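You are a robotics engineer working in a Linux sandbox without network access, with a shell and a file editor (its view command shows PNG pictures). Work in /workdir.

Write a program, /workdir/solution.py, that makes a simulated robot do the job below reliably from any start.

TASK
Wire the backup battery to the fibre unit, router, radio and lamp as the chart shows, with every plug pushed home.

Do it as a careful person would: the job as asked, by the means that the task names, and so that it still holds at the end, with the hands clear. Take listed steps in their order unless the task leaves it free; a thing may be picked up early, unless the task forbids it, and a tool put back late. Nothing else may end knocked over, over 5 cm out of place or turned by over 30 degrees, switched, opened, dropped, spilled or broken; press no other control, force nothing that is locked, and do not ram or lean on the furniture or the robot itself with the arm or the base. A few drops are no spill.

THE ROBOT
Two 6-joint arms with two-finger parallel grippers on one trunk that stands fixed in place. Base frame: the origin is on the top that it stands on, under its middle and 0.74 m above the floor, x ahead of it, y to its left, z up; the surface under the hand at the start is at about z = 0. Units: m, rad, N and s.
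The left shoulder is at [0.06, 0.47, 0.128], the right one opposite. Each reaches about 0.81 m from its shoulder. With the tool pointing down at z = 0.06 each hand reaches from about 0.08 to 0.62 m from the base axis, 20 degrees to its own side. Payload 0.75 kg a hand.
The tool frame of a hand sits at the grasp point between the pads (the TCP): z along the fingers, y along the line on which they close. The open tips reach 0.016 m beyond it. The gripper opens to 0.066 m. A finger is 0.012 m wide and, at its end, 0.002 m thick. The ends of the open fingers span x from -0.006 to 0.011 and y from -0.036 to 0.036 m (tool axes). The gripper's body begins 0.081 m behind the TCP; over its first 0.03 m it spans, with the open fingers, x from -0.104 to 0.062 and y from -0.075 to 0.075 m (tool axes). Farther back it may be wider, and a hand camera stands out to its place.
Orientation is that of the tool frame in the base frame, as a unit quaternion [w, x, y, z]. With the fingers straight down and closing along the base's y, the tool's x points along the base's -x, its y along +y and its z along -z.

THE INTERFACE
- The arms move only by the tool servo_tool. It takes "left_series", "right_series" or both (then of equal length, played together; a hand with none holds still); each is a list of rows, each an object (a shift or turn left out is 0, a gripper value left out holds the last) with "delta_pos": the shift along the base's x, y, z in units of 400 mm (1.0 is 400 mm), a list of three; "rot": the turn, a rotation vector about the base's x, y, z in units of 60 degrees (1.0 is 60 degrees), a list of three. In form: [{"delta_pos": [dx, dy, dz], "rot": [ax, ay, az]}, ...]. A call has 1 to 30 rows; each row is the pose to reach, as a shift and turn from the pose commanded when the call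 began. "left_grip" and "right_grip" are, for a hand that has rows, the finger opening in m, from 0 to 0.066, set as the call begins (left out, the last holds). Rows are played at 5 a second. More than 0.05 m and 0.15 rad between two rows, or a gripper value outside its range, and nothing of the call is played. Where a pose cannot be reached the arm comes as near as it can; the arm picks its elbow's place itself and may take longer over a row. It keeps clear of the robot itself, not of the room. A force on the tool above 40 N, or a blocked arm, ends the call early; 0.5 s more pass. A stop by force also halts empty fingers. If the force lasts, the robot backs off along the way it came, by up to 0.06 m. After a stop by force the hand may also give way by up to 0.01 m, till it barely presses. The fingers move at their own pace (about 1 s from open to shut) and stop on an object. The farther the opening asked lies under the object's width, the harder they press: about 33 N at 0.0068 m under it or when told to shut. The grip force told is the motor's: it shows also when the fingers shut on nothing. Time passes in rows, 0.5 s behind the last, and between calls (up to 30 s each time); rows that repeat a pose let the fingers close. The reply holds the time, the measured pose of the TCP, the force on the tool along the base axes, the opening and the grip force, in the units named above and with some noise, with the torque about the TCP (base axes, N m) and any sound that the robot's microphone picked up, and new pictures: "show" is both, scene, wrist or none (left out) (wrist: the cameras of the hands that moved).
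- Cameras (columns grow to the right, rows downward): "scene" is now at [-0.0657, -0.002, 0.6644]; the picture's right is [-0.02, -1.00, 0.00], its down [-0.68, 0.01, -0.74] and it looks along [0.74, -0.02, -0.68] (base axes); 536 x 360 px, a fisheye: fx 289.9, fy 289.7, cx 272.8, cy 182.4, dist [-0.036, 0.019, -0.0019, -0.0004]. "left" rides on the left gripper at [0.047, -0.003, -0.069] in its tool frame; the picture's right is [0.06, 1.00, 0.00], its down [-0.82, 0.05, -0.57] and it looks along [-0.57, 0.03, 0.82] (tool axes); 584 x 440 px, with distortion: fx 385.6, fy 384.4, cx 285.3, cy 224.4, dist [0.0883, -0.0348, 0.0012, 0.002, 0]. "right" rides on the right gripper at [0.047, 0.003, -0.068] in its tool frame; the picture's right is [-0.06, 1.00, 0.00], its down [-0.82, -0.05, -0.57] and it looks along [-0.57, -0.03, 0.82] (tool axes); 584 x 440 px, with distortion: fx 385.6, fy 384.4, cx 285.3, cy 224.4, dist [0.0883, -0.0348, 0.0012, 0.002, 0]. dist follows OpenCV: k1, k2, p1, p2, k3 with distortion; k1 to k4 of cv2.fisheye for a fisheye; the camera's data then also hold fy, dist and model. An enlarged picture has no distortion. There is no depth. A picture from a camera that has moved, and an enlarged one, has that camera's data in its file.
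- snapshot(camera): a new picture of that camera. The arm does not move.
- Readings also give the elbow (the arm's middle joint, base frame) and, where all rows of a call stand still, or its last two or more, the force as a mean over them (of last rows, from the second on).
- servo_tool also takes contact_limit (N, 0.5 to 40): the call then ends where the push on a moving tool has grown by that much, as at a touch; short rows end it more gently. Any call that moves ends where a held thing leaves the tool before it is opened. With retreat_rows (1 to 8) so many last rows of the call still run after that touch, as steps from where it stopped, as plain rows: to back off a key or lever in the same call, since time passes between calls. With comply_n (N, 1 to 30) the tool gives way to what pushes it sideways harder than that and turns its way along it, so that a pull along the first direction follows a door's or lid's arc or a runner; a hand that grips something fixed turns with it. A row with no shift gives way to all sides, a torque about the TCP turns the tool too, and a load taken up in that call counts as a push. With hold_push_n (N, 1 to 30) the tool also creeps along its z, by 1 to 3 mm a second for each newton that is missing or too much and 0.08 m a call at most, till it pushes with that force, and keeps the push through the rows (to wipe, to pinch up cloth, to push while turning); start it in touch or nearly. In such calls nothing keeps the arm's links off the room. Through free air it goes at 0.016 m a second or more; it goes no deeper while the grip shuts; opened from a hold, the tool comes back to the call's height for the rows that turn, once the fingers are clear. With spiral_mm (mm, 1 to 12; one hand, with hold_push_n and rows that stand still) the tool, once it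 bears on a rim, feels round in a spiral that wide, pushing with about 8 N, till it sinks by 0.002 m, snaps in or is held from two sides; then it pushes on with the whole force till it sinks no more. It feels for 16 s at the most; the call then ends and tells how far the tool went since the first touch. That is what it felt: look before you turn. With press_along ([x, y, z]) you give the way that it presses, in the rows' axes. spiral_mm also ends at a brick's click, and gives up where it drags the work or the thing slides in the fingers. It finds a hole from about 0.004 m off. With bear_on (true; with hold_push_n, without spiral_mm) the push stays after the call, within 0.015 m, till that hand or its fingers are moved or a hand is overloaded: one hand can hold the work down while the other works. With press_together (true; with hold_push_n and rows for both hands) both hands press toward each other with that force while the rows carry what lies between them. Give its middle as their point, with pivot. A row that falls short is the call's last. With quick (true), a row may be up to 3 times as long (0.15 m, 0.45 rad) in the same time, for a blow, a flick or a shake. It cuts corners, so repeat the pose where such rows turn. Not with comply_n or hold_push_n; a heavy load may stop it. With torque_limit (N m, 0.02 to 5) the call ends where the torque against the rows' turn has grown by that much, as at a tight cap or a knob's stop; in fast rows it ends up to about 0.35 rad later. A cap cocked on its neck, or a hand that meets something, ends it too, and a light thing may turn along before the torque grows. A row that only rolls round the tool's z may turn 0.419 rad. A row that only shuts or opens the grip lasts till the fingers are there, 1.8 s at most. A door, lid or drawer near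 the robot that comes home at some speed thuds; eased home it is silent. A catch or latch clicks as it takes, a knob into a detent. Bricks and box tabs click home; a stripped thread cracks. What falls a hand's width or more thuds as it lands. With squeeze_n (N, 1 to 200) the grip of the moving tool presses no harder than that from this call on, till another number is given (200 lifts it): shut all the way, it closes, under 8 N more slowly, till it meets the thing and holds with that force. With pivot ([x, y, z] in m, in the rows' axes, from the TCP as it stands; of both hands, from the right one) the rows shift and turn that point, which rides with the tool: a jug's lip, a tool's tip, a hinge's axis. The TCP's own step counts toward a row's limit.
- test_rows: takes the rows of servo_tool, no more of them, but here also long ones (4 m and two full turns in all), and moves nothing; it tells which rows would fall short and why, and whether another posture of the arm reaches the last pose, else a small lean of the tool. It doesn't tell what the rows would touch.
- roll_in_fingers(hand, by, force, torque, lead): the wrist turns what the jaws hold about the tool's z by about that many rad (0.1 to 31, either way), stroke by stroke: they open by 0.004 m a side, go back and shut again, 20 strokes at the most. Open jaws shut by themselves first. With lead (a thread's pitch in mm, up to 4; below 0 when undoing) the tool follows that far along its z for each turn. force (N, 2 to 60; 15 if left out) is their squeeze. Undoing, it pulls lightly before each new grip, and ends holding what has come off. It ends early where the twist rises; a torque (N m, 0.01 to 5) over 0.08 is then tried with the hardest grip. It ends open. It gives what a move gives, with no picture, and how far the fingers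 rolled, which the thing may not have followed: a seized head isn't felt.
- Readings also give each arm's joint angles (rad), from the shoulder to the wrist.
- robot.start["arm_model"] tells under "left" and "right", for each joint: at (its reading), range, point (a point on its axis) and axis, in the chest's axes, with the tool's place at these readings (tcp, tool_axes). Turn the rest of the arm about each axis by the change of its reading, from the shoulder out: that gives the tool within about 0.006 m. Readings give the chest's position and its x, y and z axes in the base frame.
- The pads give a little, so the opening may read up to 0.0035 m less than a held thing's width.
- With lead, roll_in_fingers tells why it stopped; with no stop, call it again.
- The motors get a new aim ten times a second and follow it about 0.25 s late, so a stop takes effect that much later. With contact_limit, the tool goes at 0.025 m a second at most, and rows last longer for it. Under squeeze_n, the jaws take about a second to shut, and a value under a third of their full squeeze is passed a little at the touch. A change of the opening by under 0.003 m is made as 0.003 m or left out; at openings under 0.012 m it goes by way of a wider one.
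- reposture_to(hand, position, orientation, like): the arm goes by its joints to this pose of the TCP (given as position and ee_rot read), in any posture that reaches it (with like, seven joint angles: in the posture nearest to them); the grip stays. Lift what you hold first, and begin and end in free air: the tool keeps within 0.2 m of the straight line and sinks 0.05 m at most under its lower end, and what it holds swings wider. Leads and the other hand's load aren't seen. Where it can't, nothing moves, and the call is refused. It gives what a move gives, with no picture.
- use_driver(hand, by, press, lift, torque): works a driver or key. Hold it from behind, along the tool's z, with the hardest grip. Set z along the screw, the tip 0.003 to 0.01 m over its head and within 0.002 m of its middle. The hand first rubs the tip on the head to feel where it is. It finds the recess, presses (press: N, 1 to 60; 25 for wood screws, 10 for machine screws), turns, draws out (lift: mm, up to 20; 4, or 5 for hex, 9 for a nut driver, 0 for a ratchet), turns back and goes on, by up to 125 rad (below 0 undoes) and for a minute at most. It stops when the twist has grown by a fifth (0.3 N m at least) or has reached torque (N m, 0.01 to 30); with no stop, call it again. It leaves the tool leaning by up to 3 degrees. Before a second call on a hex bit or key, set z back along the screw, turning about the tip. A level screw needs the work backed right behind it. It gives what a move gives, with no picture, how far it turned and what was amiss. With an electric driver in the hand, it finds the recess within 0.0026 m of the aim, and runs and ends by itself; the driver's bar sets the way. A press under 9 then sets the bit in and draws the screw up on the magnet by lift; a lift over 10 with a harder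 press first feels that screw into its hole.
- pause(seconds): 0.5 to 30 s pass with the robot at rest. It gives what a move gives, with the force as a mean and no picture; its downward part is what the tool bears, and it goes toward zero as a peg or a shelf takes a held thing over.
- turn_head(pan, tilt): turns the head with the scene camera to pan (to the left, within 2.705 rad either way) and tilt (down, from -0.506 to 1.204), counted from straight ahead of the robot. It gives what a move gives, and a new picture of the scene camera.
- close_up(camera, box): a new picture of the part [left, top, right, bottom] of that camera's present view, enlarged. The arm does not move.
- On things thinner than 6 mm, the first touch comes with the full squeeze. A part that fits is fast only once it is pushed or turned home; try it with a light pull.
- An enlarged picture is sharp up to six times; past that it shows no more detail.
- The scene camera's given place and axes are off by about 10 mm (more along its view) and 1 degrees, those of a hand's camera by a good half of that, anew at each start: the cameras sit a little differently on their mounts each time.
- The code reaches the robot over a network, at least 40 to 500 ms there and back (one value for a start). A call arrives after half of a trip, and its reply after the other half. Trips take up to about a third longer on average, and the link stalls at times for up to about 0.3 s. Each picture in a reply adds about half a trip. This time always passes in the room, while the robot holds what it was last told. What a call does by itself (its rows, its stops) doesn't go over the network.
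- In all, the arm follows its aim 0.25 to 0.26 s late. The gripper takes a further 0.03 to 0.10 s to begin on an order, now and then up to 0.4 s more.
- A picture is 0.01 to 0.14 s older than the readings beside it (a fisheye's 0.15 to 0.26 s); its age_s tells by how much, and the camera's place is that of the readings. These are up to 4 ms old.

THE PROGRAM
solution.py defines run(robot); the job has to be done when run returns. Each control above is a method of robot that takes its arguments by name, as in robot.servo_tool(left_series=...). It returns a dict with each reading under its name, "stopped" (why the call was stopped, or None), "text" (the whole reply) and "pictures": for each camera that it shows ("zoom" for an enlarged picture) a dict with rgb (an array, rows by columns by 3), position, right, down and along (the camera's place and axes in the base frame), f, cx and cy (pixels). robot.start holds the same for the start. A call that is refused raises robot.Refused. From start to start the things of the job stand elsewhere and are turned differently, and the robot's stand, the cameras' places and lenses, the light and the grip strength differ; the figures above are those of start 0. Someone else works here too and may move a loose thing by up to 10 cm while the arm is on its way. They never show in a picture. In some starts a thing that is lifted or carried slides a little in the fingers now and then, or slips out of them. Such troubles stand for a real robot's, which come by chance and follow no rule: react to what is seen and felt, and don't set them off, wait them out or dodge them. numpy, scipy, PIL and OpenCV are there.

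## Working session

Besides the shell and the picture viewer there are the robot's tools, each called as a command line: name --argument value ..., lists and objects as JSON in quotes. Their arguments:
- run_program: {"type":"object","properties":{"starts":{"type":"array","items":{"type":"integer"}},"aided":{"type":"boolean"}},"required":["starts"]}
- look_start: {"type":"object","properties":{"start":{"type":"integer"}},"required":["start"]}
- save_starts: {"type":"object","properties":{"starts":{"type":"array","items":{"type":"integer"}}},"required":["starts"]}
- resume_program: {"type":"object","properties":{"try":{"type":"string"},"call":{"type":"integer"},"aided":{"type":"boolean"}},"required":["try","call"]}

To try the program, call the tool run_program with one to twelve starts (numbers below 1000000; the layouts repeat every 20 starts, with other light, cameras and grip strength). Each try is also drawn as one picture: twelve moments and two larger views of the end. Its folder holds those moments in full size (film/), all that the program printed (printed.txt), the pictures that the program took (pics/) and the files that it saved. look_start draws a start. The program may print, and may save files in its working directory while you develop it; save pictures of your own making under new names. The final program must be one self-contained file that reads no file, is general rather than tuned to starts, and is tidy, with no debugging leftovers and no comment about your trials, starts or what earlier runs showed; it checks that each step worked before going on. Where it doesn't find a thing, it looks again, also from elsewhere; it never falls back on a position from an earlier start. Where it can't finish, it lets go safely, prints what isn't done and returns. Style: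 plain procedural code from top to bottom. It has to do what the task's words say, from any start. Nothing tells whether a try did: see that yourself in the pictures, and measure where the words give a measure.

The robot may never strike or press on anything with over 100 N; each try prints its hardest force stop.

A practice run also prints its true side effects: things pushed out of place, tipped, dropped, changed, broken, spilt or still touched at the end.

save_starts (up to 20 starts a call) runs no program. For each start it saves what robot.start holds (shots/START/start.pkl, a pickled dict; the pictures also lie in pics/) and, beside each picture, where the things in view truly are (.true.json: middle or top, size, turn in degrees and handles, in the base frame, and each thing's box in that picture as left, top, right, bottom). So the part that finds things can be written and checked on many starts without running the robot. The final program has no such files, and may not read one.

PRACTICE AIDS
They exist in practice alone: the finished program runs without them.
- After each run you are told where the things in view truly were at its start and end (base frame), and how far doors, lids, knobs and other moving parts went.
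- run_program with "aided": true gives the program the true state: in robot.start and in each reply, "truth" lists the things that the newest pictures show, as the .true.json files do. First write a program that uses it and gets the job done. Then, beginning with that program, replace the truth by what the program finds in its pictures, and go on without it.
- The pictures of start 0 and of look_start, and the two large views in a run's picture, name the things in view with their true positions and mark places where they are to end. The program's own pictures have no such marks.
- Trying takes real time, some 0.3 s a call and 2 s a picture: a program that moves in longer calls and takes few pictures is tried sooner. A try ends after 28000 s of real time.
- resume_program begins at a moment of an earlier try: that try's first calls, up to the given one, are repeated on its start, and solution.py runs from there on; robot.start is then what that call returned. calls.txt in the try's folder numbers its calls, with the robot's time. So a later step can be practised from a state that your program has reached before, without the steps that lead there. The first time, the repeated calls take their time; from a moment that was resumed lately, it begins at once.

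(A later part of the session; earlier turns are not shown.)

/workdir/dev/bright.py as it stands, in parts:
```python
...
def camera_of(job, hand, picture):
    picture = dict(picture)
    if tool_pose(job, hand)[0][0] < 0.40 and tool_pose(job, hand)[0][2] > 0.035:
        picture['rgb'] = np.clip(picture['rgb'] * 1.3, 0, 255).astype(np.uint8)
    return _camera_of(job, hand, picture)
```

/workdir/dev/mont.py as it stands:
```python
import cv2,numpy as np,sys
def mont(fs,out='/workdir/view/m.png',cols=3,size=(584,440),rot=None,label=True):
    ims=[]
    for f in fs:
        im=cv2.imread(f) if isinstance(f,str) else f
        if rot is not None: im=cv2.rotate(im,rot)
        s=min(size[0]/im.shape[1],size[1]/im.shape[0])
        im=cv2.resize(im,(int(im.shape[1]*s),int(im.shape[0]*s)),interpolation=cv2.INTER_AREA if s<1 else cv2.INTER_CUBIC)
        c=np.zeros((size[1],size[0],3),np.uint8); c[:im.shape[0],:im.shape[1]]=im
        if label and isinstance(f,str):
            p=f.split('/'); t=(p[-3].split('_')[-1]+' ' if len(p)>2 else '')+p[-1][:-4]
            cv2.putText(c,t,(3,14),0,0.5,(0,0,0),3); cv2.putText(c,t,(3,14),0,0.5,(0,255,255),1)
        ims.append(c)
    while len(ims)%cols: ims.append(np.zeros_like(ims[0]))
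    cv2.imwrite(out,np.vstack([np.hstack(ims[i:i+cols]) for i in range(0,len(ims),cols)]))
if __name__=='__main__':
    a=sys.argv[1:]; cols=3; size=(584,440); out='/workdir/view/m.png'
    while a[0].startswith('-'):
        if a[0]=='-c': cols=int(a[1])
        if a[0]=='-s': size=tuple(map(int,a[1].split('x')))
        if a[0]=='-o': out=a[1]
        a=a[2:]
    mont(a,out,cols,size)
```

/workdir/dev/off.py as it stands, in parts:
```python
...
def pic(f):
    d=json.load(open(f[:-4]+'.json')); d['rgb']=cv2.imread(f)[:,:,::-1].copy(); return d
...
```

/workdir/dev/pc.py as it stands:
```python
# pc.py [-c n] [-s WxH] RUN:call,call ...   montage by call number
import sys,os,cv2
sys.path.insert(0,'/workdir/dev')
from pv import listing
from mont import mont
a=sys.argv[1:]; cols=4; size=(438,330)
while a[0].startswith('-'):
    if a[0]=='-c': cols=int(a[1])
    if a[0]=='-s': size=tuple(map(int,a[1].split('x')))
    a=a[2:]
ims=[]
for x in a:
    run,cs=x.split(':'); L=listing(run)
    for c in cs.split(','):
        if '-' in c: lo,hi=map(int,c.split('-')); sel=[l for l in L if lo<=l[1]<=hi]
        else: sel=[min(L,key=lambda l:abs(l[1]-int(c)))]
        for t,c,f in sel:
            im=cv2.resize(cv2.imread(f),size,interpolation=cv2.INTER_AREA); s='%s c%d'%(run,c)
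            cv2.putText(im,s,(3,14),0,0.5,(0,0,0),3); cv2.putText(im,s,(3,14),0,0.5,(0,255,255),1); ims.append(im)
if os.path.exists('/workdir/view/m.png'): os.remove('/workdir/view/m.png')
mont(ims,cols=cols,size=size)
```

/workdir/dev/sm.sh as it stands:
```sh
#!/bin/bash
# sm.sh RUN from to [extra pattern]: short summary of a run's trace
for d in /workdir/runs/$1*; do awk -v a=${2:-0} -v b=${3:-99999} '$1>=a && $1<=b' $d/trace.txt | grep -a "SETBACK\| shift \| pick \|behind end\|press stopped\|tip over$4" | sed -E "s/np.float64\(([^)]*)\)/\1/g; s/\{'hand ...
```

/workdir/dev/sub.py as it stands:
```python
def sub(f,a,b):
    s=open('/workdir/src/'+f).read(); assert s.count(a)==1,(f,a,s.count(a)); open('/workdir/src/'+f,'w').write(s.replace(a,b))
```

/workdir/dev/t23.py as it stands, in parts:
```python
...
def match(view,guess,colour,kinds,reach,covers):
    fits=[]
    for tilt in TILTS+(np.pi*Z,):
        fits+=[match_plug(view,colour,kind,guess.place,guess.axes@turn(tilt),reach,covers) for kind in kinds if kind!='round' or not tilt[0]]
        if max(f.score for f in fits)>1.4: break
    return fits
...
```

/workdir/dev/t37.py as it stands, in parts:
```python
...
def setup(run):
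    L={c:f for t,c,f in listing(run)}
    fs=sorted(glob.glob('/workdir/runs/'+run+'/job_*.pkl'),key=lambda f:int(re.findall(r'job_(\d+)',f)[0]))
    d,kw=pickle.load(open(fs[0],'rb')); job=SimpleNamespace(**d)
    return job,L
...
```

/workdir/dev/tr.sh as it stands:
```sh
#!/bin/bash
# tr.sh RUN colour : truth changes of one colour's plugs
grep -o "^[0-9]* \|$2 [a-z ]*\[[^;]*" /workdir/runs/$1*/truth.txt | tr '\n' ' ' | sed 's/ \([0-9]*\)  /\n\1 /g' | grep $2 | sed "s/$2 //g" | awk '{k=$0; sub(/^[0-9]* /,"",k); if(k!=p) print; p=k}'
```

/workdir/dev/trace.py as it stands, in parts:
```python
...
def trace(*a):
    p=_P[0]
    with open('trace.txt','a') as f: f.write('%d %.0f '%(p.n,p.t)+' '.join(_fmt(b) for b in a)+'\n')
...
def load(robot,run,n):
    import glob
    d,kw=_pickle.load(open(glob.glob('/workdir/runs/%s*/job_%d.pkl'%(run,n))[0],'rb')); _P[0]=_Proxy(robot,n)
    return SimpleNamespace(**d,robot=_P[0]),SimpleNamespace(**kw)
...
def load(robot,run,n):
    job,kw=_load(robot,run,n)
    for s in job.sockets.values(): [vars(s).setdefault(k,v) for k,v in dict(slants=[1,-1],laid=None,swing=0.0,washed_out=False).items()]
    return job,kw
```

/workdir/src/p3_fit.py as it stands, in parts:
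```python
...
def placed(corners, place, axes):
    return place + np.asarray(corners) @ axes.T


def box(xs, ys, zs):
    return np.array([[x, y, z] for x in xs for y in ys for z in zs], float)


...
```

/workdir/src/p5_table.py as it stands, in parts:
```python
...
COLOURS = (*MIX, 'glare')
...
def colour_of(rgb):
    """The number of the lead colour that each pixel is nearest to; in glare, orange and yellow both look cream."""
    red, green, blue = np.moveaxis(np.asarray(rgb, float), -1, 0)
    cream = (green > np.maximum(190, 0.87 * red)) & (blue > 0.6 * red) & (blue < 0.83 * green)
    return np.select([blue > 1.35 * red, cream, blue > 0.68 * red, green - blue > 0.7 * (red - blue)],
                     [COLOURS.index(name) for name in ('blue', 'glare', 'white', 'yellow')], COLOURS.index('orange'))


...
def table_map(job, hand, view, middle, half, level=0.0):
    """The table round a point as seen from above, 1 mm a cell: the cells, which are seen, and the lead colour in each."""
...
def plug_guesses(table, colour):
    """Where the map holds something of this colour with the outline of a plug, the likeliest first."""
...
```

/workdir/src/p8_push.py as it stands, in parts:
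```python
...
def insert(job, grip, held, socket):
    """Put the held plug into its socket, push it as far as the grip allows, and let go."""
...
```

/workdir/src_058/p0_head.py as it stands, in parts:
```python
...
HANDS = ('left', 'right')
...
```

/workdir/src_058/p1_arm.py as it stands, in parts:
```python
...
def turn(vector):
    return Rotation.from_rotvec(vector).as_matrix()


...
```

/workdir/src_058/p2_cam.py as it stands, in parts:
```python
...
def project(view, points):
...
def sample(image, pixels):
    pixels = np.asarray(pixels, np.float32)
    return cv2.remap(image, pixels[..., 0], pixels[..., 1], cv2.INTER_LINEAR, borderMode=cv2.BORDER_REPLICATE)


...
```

```bash
cd /workdir; bash dev/sm.sh 064_start145 0 2000 "\|== connect\|move lead" | head -60; grep -a "look\|recognise" runs/064_start145/trace.txt | awk '$1>280 && $1<420' | cut -c1-170 | head -50
```

```text
45 shift [0.435 -0.346 0.007] -93.09 to [0.413 -0.498 0.006] 170 r f0 p0 r0
48 pick blue round r f0 p0 r0 [0.437 -0.329 0.008] -91.5 0.000 [0 0] [0 0] 
64 == connect 12 V 128
71 move lead [0.385 -0.208 0.006] 77.3 [0.440 -0.216 0.006] r f180 p0 r-10 {'hand': 'right', 'facing': 180, 'pitch': 0, 'roll
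82 pick blue round r f180 p18 r0 [0.369 -0.240 0.007] 143.9 -0.005 [0 0] [0 0] 
128 == connect 12 V 211.6
131 == connect router 213.3
136 shift [0.414 -0.519 0.013] -117.6 to [0.428 -0.344 0.006] 145 r f0 p0 r0
139 pick blue round r f0 p0 r0 [0.415 -0.501 0.010] -116.2 0.000 [0 0] [0 0] 
152 == connect router 254.3
159 pick blue round r f180 p18 r0 [0.428 -0.348 0.008] 137.8 -0.005 [0 0] [0 0] 
202 == connect router 317
210 shift [0.377 -0.351 0.009] -97.97 to [0.413 -0.578 0.006] 170 r f0 p-10 r0
213 pick yellow round r f0 p-10 r0 [0.378 -0.331 0.009] -93.5 0.000 [4 0] [4 0] 
229 == connect 9 V 364.5
257 pick yellow round r f180 p18 r-20 [0.417 -0.581 0.011] 170.5 -0.005 [3 0] [3 0] 
304 == connect 9 V 476.1
307 == connect fibre unit 477.8
347 SETBACK no loose yellow plug is in sight
375 shift [0.472 0.251 0.008] 94.43 to [0.413 0.341 0.005] -170 l f0 p0 r0
379 pick white small l f0 p0 r0 [0.470 0.256 0.007] 94.88 0.000 [0 0] [0 0] 
394 == connect USB A 647.8
405 shift [0.451 -0.020 0.011] -117.2 to [0.458 -0.128 0.005] 145 r f0 p10 r0
408 pick white flat r f0 p10 r0 [0.447 -0.020 0.004] -113.6 0.000 [0 0] [0 0] 
422 == connect USB A 709
429 pick white flat r f180 p12 r0 [0.459 -0.132 0.006] 144.6 -0.005 [0 2] [0 2] 
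469 press stopped 17 : the force on the tool passed its limit 
475 == connect USB A 769.3
478 == connect radio 771.4
488 shift [0.524 0.136 0.010] 148.6 to [0.428 0.203 0.005] -145 l f0 p0 r0
492 pick white small l f0 p0 r0 [0.520 0.139 0.008] 149 0.000 [0 0] [0 0] 
505 == connect radio 828
513 pick white small l f180 p26 r0 [0.434 0.204 0.007] -141.3 -0.005 [0 0] [0 0] 
556 == connect radio 894.2
564 shift [0.394 0.175 0.010] 93.62 to [0.413 0.421 0.006] -170 l f0 p0 r0
567 pick orange round l f0 p0 r10 [0.389 0.182 0.008] 93.13 0.000 [0 0] [0 0] 
583 == connect USB B 942.5
592 pick orange flat l f180 p10 r0 [0.479 0.047 0.010] -78.28 0.000 [0 41] [0 0] 
592 SETBACK the orange plug cannot be taken this way
595 == connect USB B 965.8
598 shift [0.479 0.047 0.010] -78.28 to [0.398 0.057 0.005] -145 l f0 p-20 r0
602 pick orange flat l f0 p-20 r0 [0.480 0.044 0.010] -78.39 0.008 [0 4] [0 0] 
615 == connect USB B 1008
623 pick orange flat l f180 p10 r0 [0.407 0.060 0.008] -144.9 -0.005 [0 0] [0 0] 
660 press stopped 14 : the force on the tool passed its limit a
666 == connect USB B 1070
680 press stopped 17 : the arm was blocked; the commanded pose 
680  behind end [9.34 -1.797 0.791] [-3.1 2.4 -0.2]
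684 == connect USB B 1098
687 == connect lamp 1100
692 shift [0.432 0.406 0.010] 122.7 to [0.428 0.273 0.006] -145 l f0 p0 r0
696 pick orange round l f0 p0 r0 [0.426 0.412 0.009] 123.3 0.000 [0 0] [0 0] 
709 == connect lamp 1142
716 pick orange round l f180 p18 r0 [0.431 0.278 0.006] -116.8 -0.005 [0 0] [0 0] 
759 == connect lamp 1203
762 == connect 12 V 1204
769 == connect router 1220
772 == connect 9 V 1223
775 == connect fibre unit 1225
794 shift [0.485 0.068 0.003] 69.66 to [0.428 -0.14 0.006] 145 r f0 p-40 r0
309 482 look right -0.5782 []
311 486 look right -0.4282 []
313 489 look right -0.2782 []
315 493 look right -0.6532 []
317 497 look right -0.5032 []
319 501 look right -0.1282 []
321 505 look right -0.3532 []
323 508 look right 0.022 []
325 511 look right -0.2032 []
329 523 look left 0.1718 []
334 536 look right -0.053 []
339 548 look left 0.3218 []
341 552 look left 0.097 []
343 556 look left 0.4718 []
345 560 look left 0.2468 []
347 563 look left 0.3968 []
372 608 look left 0.2221 [[0.4737 0.2551 1.589]]
373 608 recognise white small 1.642 0.9918 lead 0.3181 [0.4728 0.2512 0.008] bearing 94.43 tilt [-1.507 -1.92] 0.006 0
379 618 recognise white small 1.554 0.8884 lead 1.554 [0.4709 0.2567 0.007] bearing 94.88 tilt [1.919 -0.1372] 0.006 0
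381 620 recognise white small 1.545 0.8813 lead 1.545 [0.4706 0.2563 0.007] bearing 94.88 tilt [1.198 -0.5785] 0.006 0
398 660 look left 0.022 [[0.4467 -0.032 1.6] [0.4607 -0.005 1.177]]
399 660 recognise white flat 1.659 0.9903 lead 0.4126 [0.4515 -0.020 0.011] bearing -117.2 tilt [-0.7498 0.1505] 0.006 0
408 680 recognise white flat 1.595 0.9702 lead 1.595 [0.4479 -0.020 0.004] bearing -113.6 tilt [2.337 2.047] 0.006 0
410 683 recognise white flat 1.569 0.9466 lead 1.569 [0.4485 -0.019 0.004] bearing -113.6 tilt [3.419 1.672] 0.006 0
```

View /workdir/runs/064_start145/film.png

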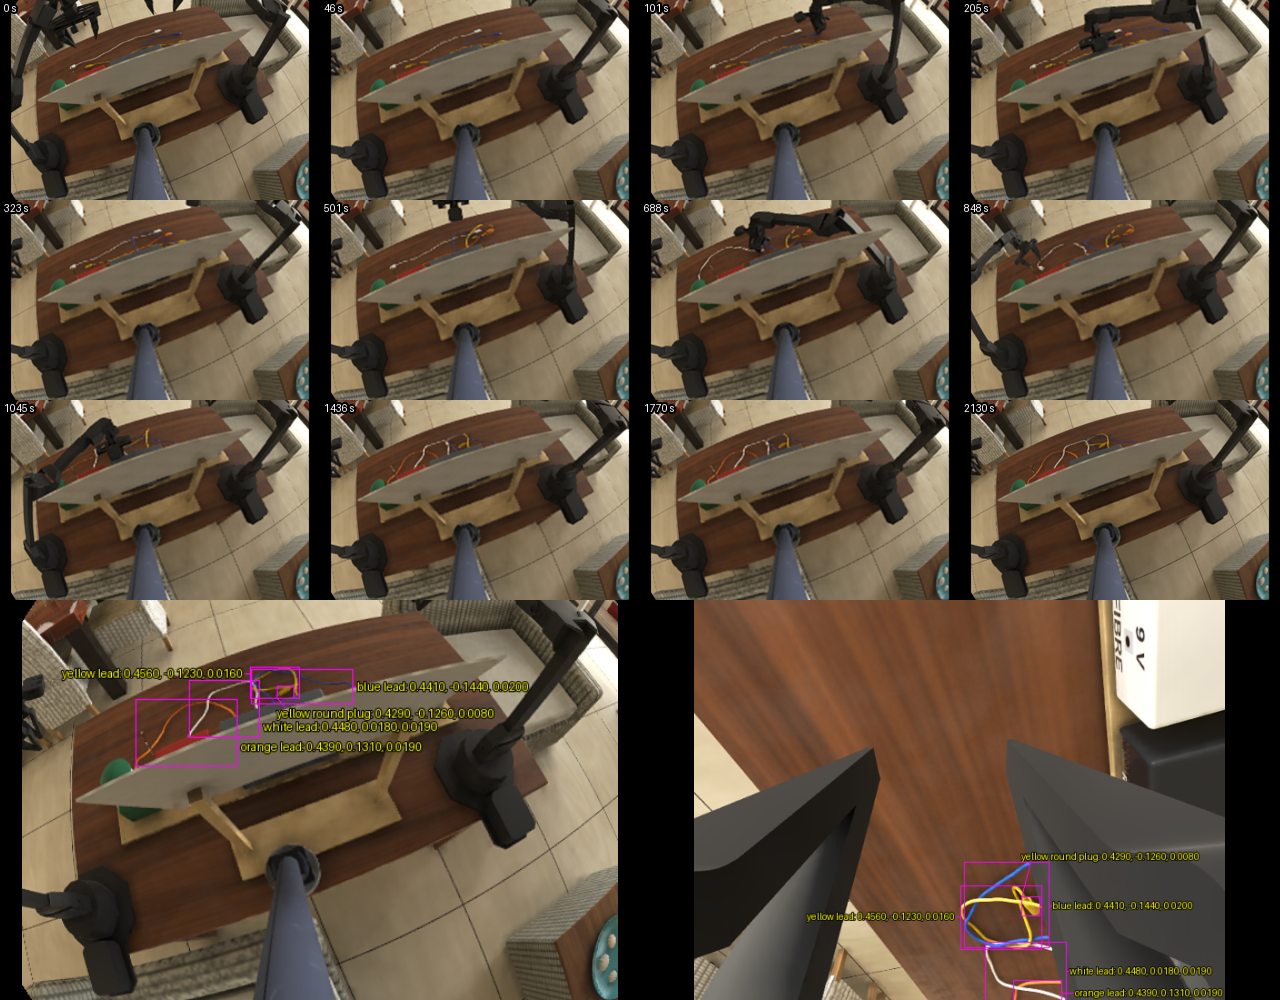

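```bash
cd /workdir && grep -a "look\|recognise\|SETB\|shift\|pick" runs/064_start145/trace.txt | awk '($1>228 && $1<260) || ($1>775 && $1<900)' | sed -E "s/np.float64\(([^)]*)\)/\1/g" | cut -c1-150 | head -64; bash dev/tr.sh 064_start145 yellow | awk '$1>200' | awk 'NR%12==1' | cut -c1-130 | head -40
```

```text
232 374 look right -0.1779 []
234 377 look right -0.3279 []
236 380 look right -0.028 []
238 385 look right -0.4779 []
244 399 look left 0.1221 []
249 411 look right -0.2529 []
251 414 look right -0.1029 []
253 420 look right -0.6279 [[0.4017 -0.5989 1.543]]
254 420 recognise yellow round 1.63 0.9955 lead 1.63 [0.4048 -0.5982 0.010] bearing 168.9 tilt [1.686 -1.177] 0.006 0
257 425 recognise yellow round 1.226 0.9847 lead 1.226 [0.4173 -0.5818 0.011] bearing 170.5 tilt [-0.3371 1.452] 0.006 0
257 425 pick yellow round {'hand': 'right', 'facing': 180, 'pitch': 18, 'roll': -20, 'lean': 0, 'cost': 30.02174971915005} [0.4173 -0.5818 0.011] 170.
259 427 recognise yellow round 1.207 0.9856 lead 1.207 [0.4185 -0.5814 0.010] bearing 170.5 tilt [1.053 3.502] 0.006 0
777 1230 look right -0.5782 []
779 1233 look right -0.4282 []
781 1236 look right -0.2782 []
783 1240 look right -0.6532 []
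785 1243 look right -0.5032 []
787 1247 look right -0.1282 []
789 1251 look right -0.3532 []
791 1254 look right 0.022 [[0.4877 0.070 1.381]]
792 1254 recognise yellow round 1.229 0.986 lead 1.229 [0.4852 0.070 -0.000] bearing 69.66 tilt [-7.862 -0.1255] 0.006 0
794 1258 shift [0.4851 0.068 0.003] 69.66 to [0.4287 -0.14 0.006] 145 {'hand': 'right', 'facing': 0, 'pitch': -40, 'roll': 0}
800 1275 recognise yellow round 1.22 0.988 lead 1.22 [0.4859 0.091 0.003] bearing 70.8 tilt [-4.426 -2.015] 0.014 0
800 1275 pick yellow round {'hand': 'right', 'facing': 0, 'pitch': -40, 'roll': 10} [0.4859 0.091 0.003] 70.8 -0.005 [65 4] [24 4] 
802 1278 recognise yellow round 1.512 0.9852 lead 1.512 [0.4858 0.093 0.002] bearing 69.99 tilt [-1.852 -3.232] 0.006 0
818 1316 look right -0.14 []
820 1319 look right -0.29 []
822 1322 look right 0.010 []
824 1327 look right -0.44 []
828 1338 look left 0.16 []
832 1349 look right -0.215 []
834 1352 look right -0.065 []
836 1357 look right -0.59 []
840 1367 look left 0.31 []
844 1377 look right -0.365 []
849 1390 look left 0.085 []
851 1394 look left 0.46 []
856 1406 look right -0.515 []
861 1418 look left 0.235 []
863 1421 look left 0.385 []
863 1421 SETBACK no loose yellow plug is in sight
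219 round [0.427, 0.163, 0.006] y-6 t90 h13 round [0.38, -0.326, 0.006] y171 t90 h13
267 round [0.462, -0.211, 0.006] y-11 t90 h15 round [0.374, -0.146, 0.045] y90 t89 h17
292 round [0.459, -0.211, 0.006] y-5 t90 h17 round [0.334, -0.146, 0.043] y89 t89 h17
805 round [0.488, 0.094, 0.006] y155 t90 h16 round [0.329, -0.145, 0.042] y90 t90 h16
```

```bash
cd /workdir && bash dev/tr.sh 064_start145 yellow | awk '$1>200' | cut -c1-130 | awk 'NR%3==1' | head -24; python3 dev/pc.py -c 3 -s 584x440 064_start145:232,244,319,334,818,832
```

```text
219 round [0.427, 0.163, 0.006] y-6 t90 h13 round [0.38, -0.326, 0.006] y171 t90 h13
222 round [0.444, -0.216, 0.006] y9 t90 h15 round [0.515, -0.684, 0.111] y171 t90 h13
225 round [0.444, -0.216, 0.006] y9 t90 h15 round [0.418, -0.578, 0.021] y74 t89 h14
263 round [0.444, -0.216, 0.006] y9 t90 h15 round [0.416, -0.579, 0.006] y75 t90 h15
267 round [0.462, -0.211, 0.006] y-11 t90 h15 round [0.374, -0.146, 0.045] y90 t89 h17
270 round [0.458, -0.21, 0.006] y-5 t90 h18 round [0.37, -0.145, 0.045] y91 t89 h17
277 round [0.459, -0.211, 0.006] y-5 t90 h17 round [0.352, -0.145, 0.043] y90 t90 h16
283 round [0.459, -0.211, 0.006] y-5 t90 h17 round [0.339, -0.145, 0.042] y91 t89 h16
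292 round [0.459, -0.211, 0.006] y-5 t90 h17 round [0.334, -0.146, 0.043] y89 t89 h17
298 round [0.459, -0.211, 0.006] y-5 t90 h17 round [0.329, -0.145, 0.042] y89 t90 h17
575 round [0.487, 0.093, 0.006] y148 t90 h18 round [0.329, -0.145, 0.042] y90 t90 h16
609 round [0.487, 0.094, 0.006] y155 t90 h16 round [0.329, -0.145, 0.042] y90 t90 h16
805 round [0.488, 0.094, 0.006] y155 t90 h16 round [0.329, -0.145, 0.042] y90 t90 h16
808 round [0.55, -0.216, 0.055] y-135 t94 h16 round [0.329, -0.145, 0.042] y90 t90 h16
812 round [0.427, -0.124, 0.009] y-150 t79 h26 round [0.329, -0.145, 0.042] y89 t90 h16
```

View /workdir/view/m.png

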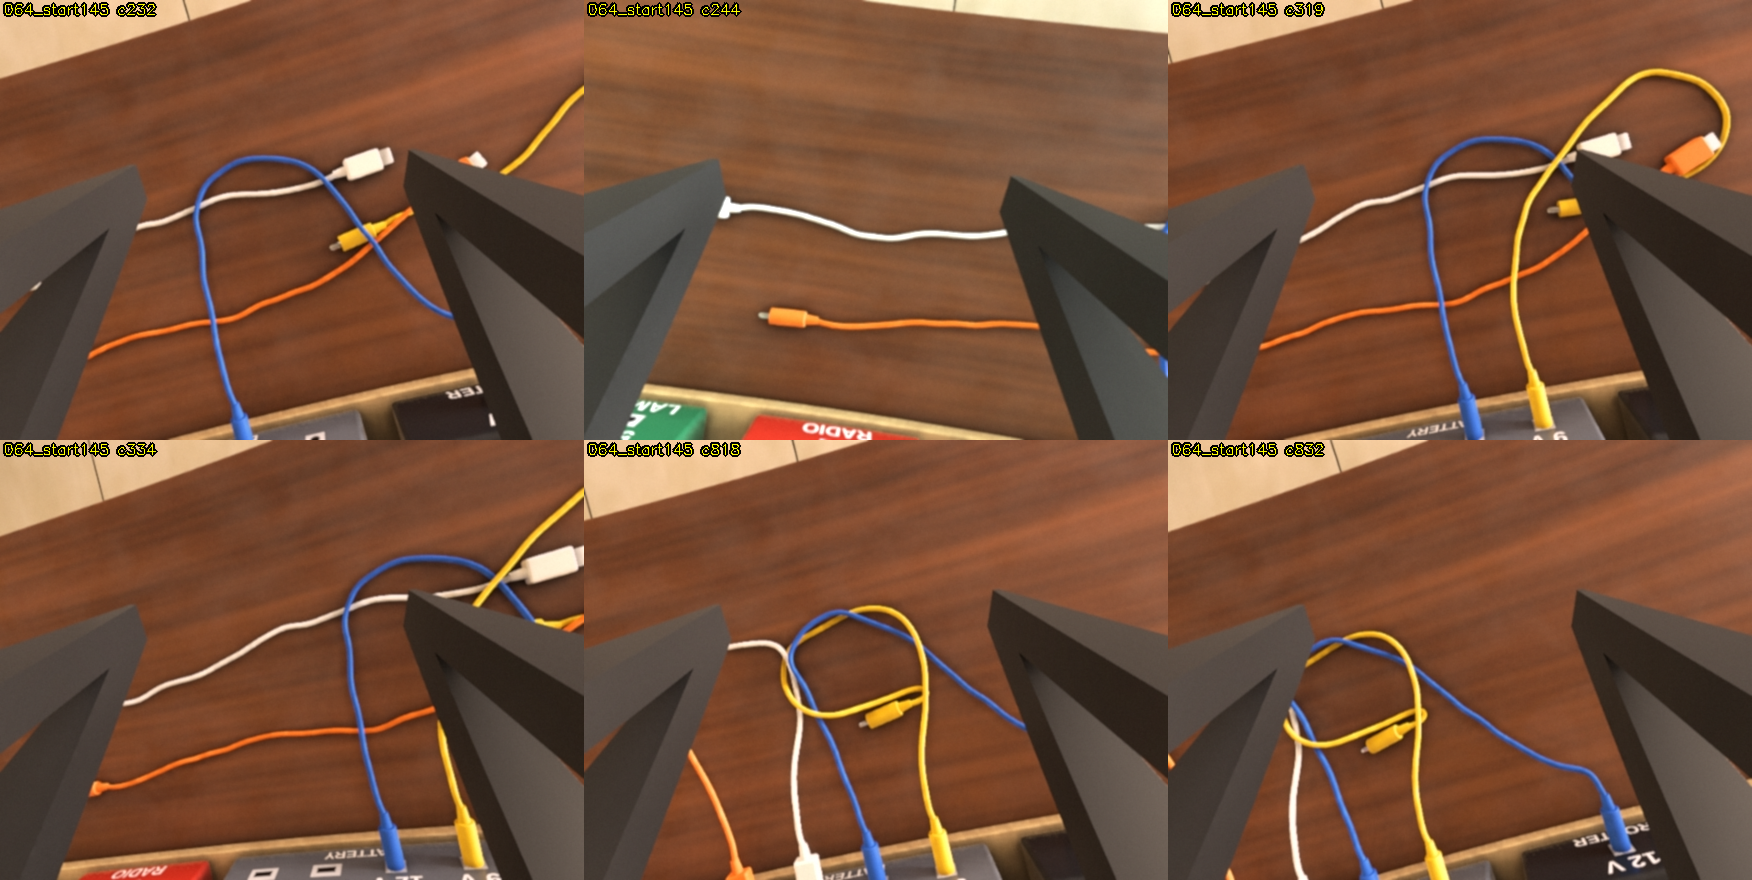

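```bash
cd /workdir && cat dev/t37.py | head -40; cat dev/t56.py | head -30
```

```text
exec(open('/workdir/dev/off.py').read())
import re,time
def setup(run):
    L={c:f for t,c,f in listing(run)}
    fs=sorted(glob.glob('/workdir/runs/'+run+'/job_*.pkl'),key=lambda f:int(re.findall(r'job_(\d+)',f)[0]))
    d,kw=pickle.load(open(fs[0],'rb')); job=SimpleNamespace(**d)
    return job,L
if __name__=='__main__':
  for s,c,col,kind,hand in [(42,601,'white','small','left'),(42,677,'white','small','left'),(42,1176,'white','small','left'),(43,651,'white','small','left'),(49,578,'white','flat','left'),(43,408,'white','small','left'),(42,124,'blue','round','right'),(40,159,'blue','round','right'),(40,765,'blue','round','right')]:
    job,L=setup('043_start%d'%s); job.reading[hand+'_opening']=0.05
    v=camera_of(job,hand,pic(L[c])); z=camera_of(job,hand,pic(L[c+1]))
    mid=z.place+z.axes[:,2]*(0.005-z.place[2])/z.axes[2,2]
    t=table_map(job,hand,v,mid,(0.1,0.1)); g=plug_guesses(t,col)
    close_up=lambda *a:z
    print(s,c,[(x.place.round(3),round(bearing_of(x.axes)),round(x.score,2)) for x in g[:2]])
    if not g: continue
    t0=time.time(); recognise_plug(job,hand,g[0],col,[kind]); print('   %.1fs'%(time.time()-t0))
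exec(open('/workdir/dev/t37.py').read().split("if __name__")[0])
n=0
for s in range(100,110):
    run='053_start%d'%s
    job,L=setup(run)
    looks=[l.split() for l in open('/workdir/runs/'+run+'/trace.txt') if ' look ' in l]
    for l in looks[:16]:
        c,hand,across=int(l[0]),l[3],float(l[4]); job.reading[hand+'_opening']=0.066
        v=camera_of(job,hand,pic(L[c]))
        t=table_map(job,hand,v,(job.board.place[0]+0.17,across),(0.165,0.18)); n+=1
        for col in MIX:
            for g in plug_guesses(t,col):
                a=(g.place-job.board.place)
                if a[0]>0.28 or abs(a[1])>0.56: print(s,c,col,g.place[:2],round(g.score,2))
print(n)
```

```bash
cd /workdir && cat > dev/t61.py <<'EOF'
exec(open('/workdir/dev/t37.py').read().split("if __name__")[0])
PAL=np.array([[40,90,255],[255,230,0],[255,110,0],[255,255,255],[255,0,255],[60,40,30]],np.uint8)
job,L=setup('064_start145'); ims=[]
for c,across in ((232,-0.178),(319,-0.128),(818,-0.14),(832,-0.215)):
    hand='right'; job.reading[hand+'_opening']=0.066
    v=camera_of(job,hand,pic(L[c]))
    t=table_map(job,hand,v,(job.board.place[0]+0.17,across),(0.165,0.18))
    im=PAL[t.colours]; im[~t.seen]=0; ims.append(im[::-1,::-1])
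    rgb=sample(v.rgb,project(v,t.cells))
    for k,n in enumerate(COLOURS):
        m=t.colours==k
        if m.sum()>50: print(c,n,m.sum(),np.median(rgb[m],0))
    print('wood',np.median(rgb[t.seen],0))
cv2.imwrite('/workdir/view/m.png',cv2.resize(np.concatenate([i[:330,:360] for i in ims],1)[...,::-1],None,fx=1.25,fy=1.25,interpolation=0))
EOF
python3 dev/t61.py
```

```text
232 blue 1985 [ 77. 101. 165.]
232 yellow 126 [255.  198.5  52. ]
232 orange 1753 [224. 114.  38.]
232 white 1613 [241. 213. 190.]
wood [121.  70.  43.]
319 blue 1382 [ 77.  97. 162.]
319 yellow 1187 [253. 211.  73.]
319 orange 2201 [209. 116.  40.]
319 white 1415 [241. 213. 191.]
wood [121.  70.  43.]
818 blue 1674 [ 77.   99.5 163. ]
818 yellow 1327 [252. 209.  73.]
818 orange 2285 [204. 143.  42.]
818 white 971 [241. 216. 193.]
wood [123.  71.  44.]
832 blue 1814 [ 77. 102. 168.]
832 yellow 1277 [252. 211.  76.]
832 orange 1392 [189. 138.  35.]
832 white 672 [247.  225.5 205. ]
wood [122.  71.  45.]
```

View /workdir/view/m.png

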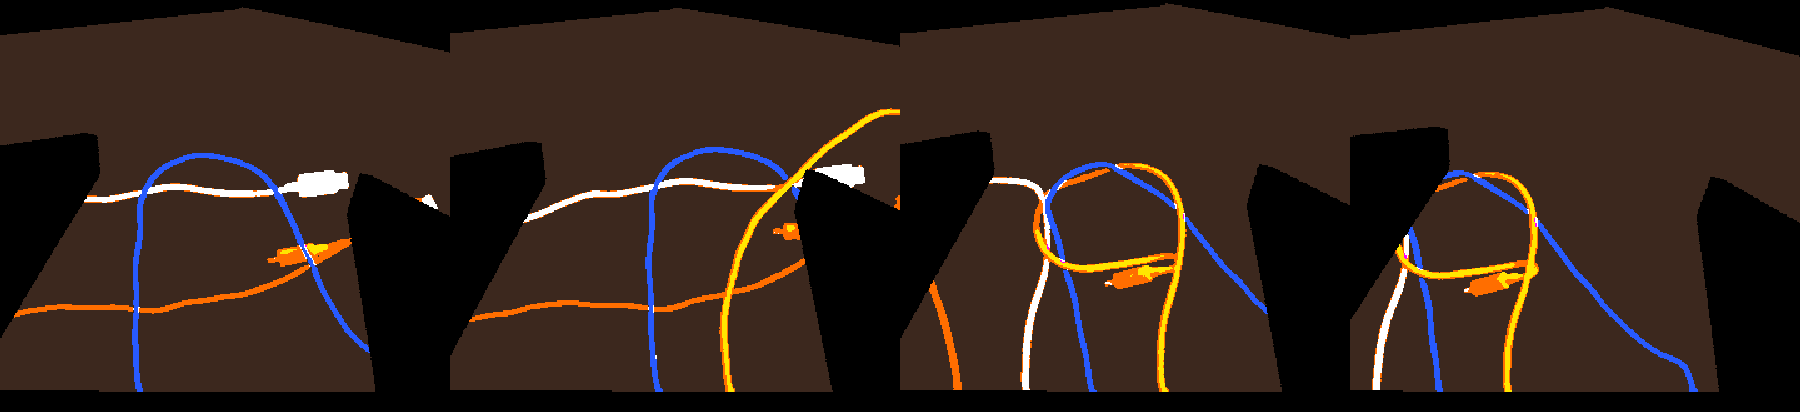

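```bash
cd /workdir && cat > dev/t62.py <<'EOF'
exec(open('/workdir/dev/t37.py').read().split("if __name__")[0])
data=[]
for run in sorted(sum([glob.glob('/workdir/runs/%s_start*'%p) for p in ('043','044','045','053','058','064')],[])):
    name=run.split('/')[-1]
    try: job,L=setup(name)
    except Exception as e: continue
    for l in open(run+'/trace.txt',errors='ignore'):
        m=re.match(r'(\d+) \S+ recognise (\w+) (\w+) (\S+) (\S+) lead \S+ \[(.*?)\] bearing (\S+)',l)
        if not m or float(m[5])<0.85 or float(m[4])<1.1 or int(m[1]) not in L: continue
        p=pic(L[int(m[1])]); place=np.array(m[6].split(),float)
        hand='left' if 'left' in L[int(m[1])] else 'right' if 'right' in L[int(m[1])] else None
        # pixel of plug: try both mounts by the picture's own pose
        ax=np.c_[p['right'],p['down'],p['along']]; best=None
        for h in HANDS:
            tool_axes=ax@job.mount[h].axes.T
            v=SimpleNamespace(place=np.array(p['position'])+tool_axes@job.mount[h].error,axes=ax,focal=np.array([p['f']]*2),centre=np.array([p['cx'],p['cy']]),bend=None)
            pts=placed(box(np.linspace(-0.009,0.009,7),np.linspace(-0.003,0.003,4),[0.0]),place,turn(Z*np.radians(float(m[7]))))
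            c=sample(cv2.blur(p['rgb'],(3,3)),project(v,pts)[None])[0].astype(float)
            s=c.std(0).sum()-c.max(1).mean()
            if best is None or s<best[0]: best=(s,c)
        data.append((name,int(m[1]),m[2],best[1],np.median(p['rgb'][::8,::8],axis=(0,1))))
pickle.dump(data,open('/tmp/cols.pkl','wb')); print(len(data))
EOF
time python3 dev/t62.py; cat > dev/t63.py <<'EOF'
import pickle,numpy as np,cv2
D=pickle.load(open('/tmp/cols.pkl','rb'))
im=np.full((800,1500,3),255,np.uint8)
for n,c,col,px,wood in D:
    if col not in('yellow','orange'): continue
    k=(0,160,0) if col=='yellow' else (0,0,220)
    for r,g,b in px[::3]:
        h=(g-b)/max(r-b,1)
        if r<250: cv2.circle(im,(int((r-60)*3.6),int(790-h*750)),1,k,-1)
        else: cv2.circle(im,(int(760+b*2.8),int(790-h*750)),1,k,-1)
for h in np.arange(0.1,1.01,0.1): cv2.line(im,(0,int(790-h*750)),(1500,int(790-h*750)),(180,180,180),1); cv2.putText(im,'%.1f'%h,(0,int(790-h*750)),0,0.5,(0,0,0))
for r in range(100,251,50): cv2.putText(im,'r%d'%r,(int((r-60)*3.6),795),0,0.5,(0,0,0))
for b in range(0,251,50): cv2.putText(im,'b%d'%b,(int(760+b*2.8),795),0,0.5,(0,0,0))
cv2.imwrite('/workdir/view/m.png',im)
EOF
python3 dev/t63.py
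```

```text
3342
real	0m39.853s
user	0m32.450s
sys	0m1.063s
```

View /workdir/view/m.png

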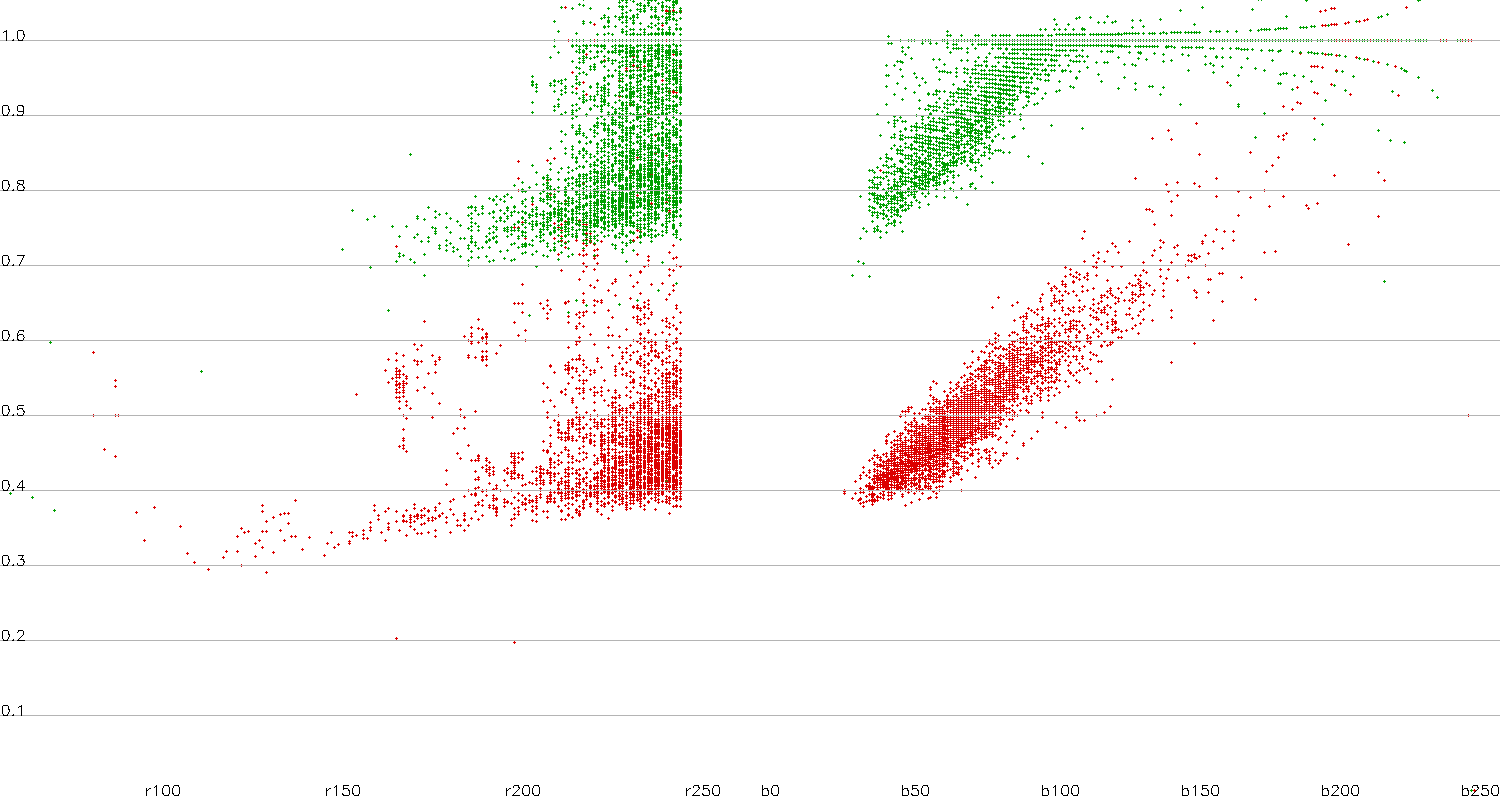

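```bash
cd /workdir && cat > dev/t63.py <<'EOF'
import pickle,numpy as np,cv2
D=pickle.load(open('/tmp/cols.pkl','rb'))
im=np.full((850,1500,3),255,np.uint8)
K={'yellow':(0,160,0),'orange':(0,0,220),'white':(90,90,90),'blue':(255,0,0)}
P=lambda x,y:(int(30+x*1000),int(1100-y*900))
for n,c,col,px,wood in D:
    for r,g,b in px[::3]: cv2.circle(im,P(min(b/r,1.45),min(g/r,1.2)),1,K[col],-1)
for n,c,col,px,wood in D: cv2.circle(im,P(wood[2]/wood[0],wood[1]/wood[0]),1,(200,0,200),-1)
for y in np.arange(0.3,1.21,0.1): cv2.line(im,P(0,y),P(1.45,y),(200,200,200),1); cv2.putText(im,'%.1f'%y,P(-0.03,y),0,0.5,(0,0,0))
for x in np.arange(0.1,1.41,0.1): cv2.line(im,P(x,0.3),P(x,1.2),(200,200,200),1); cv2.putText(im,'%.1f'%x,P(x,0.29),0,0.5,(0,0,0))
cv2.line(im,P(0,0.7),P(1,1),(0,0,0),1); cv2.line(im,P(0.68,0.3),P(0.68,1.2),(0,0,0),1)
cv2.imwrite('/workdir/view/m.png',im)
EOF
python3 dev/t63.py
```

```text
(no output)
```

View /workdir/view/m.png

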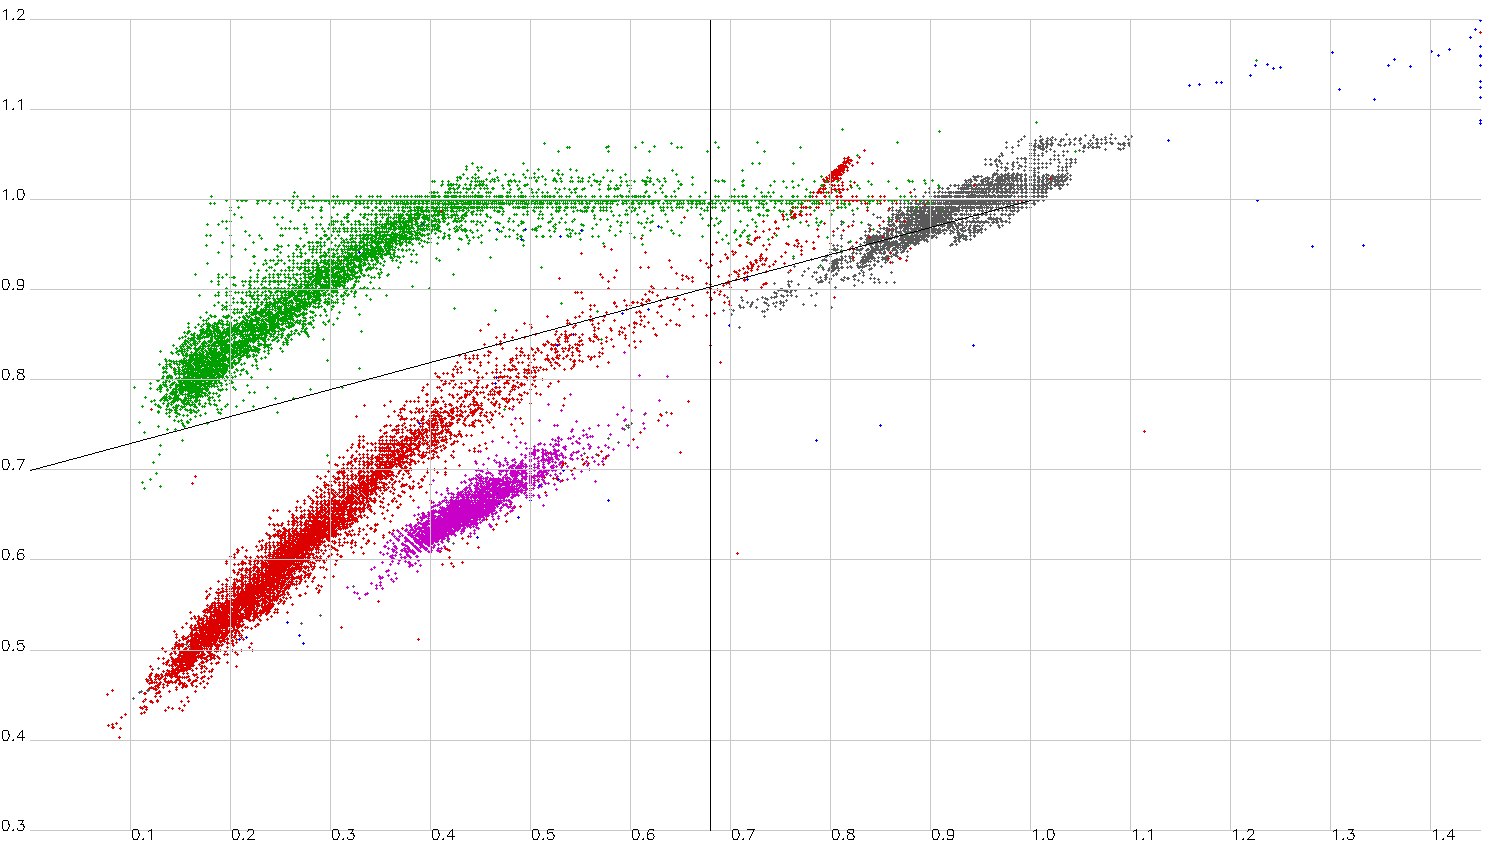

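```bash
cd /workdir && head -20 dev/off.py && cat > /tmp/e5.py <<'EOF'
import sys; sys.path.insert(0,'/workdir/dev')
from sub import sub
sub('p5_table.py', """    return np.select([blue > 1.35 * red, cream, blue > 0.68 * red, green - blue > 0.7 * (red - blue)],
""", """    return np.select([blue > 1.35 * red, cream, blue > 0.68 * red, green > np.minimum(0.52 * red + 0.8 * blue, 0.93 * red)],
""")
EOF
python3 /tmp/e5.py; bash dev/b.sh trace.py; cat >> dev/t61.py <<'EOF'
for c,across in ((232,-0.178),(319,-0.128),(325,-0.203),(818,-0.14),(832,-0.215),(834,-0.065)):
    v=camera_of(job,'right',pic(L[c]))
    t=table_map(job,'right',v,(job.board.place[0]+0.17,across),(0.165,0.18))
    print(c,[(col,g.place[:2].round(3),round(float(g.score),2)) for col in ('yellow','orange') for g in plug_guesses(t,col)])
EOF
python3 dev/t61.py | tail -6
```

```text
import glob,json,pickle,sys,numpy as np,cv2
exec(''.join(open(f).read() for f in sorted(glob.glob('/workdir/src/p*.py'))))
np.set_printoptions(precision=3,suppress=True,linewidth=200)
sys.path.insert(0,'/workdir/dev')
from mont import mont
def pic(f):
    d=json.load(open(f[:-4]+'.json')); d['rgb']=cv2.imread(f)[:,:,::-1].copy(); return d
def offjob(s):
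    class R: start=pickle.load(open(f'/workdir/shots/{s%20}/start.pkl','rb'))
    return new_job(R)
def pics(run):
    hand=None
    for f in sorted(glob.glob(f'/workdir/runs/{run}/pics/*.png')):
        k=f.split('_')[-1][:-4]
        if k in('left','right'): hand=k
        if k!='scene' and '000_' not in f: yield f,hand,k
def show(ims,cols,size=(584,440)): mont([i[:,:,::-1].copy() for i in ims],cols=cols,size=size)
def draw(im,view,parts,place,axes,col=(0,255,0),covers=(),k=1):
    pts=outline(view,parts,place,axes,4.0,covers)[0]
    for u in project(view,pts): cv2.circle(im,tuple((np.round(((u+0.5)*k-0.5)*16)).astype(int)),12,col,-1,cv2.LINE_AA,4)
232 [('yellow', array([ 0.451, -0.235]), 1.37)]
319 []
325 [('yellow', array([ 0.463, -0.226]), 1.37)]
818 [('yellow', array([ 0.434, -0.147]), 1.24)]
832 [('yellow', array([ 0.429, -0.149]), 1.24)]
834 [('yellow', array([ 0.442, -0.159]), 1.19)]
```

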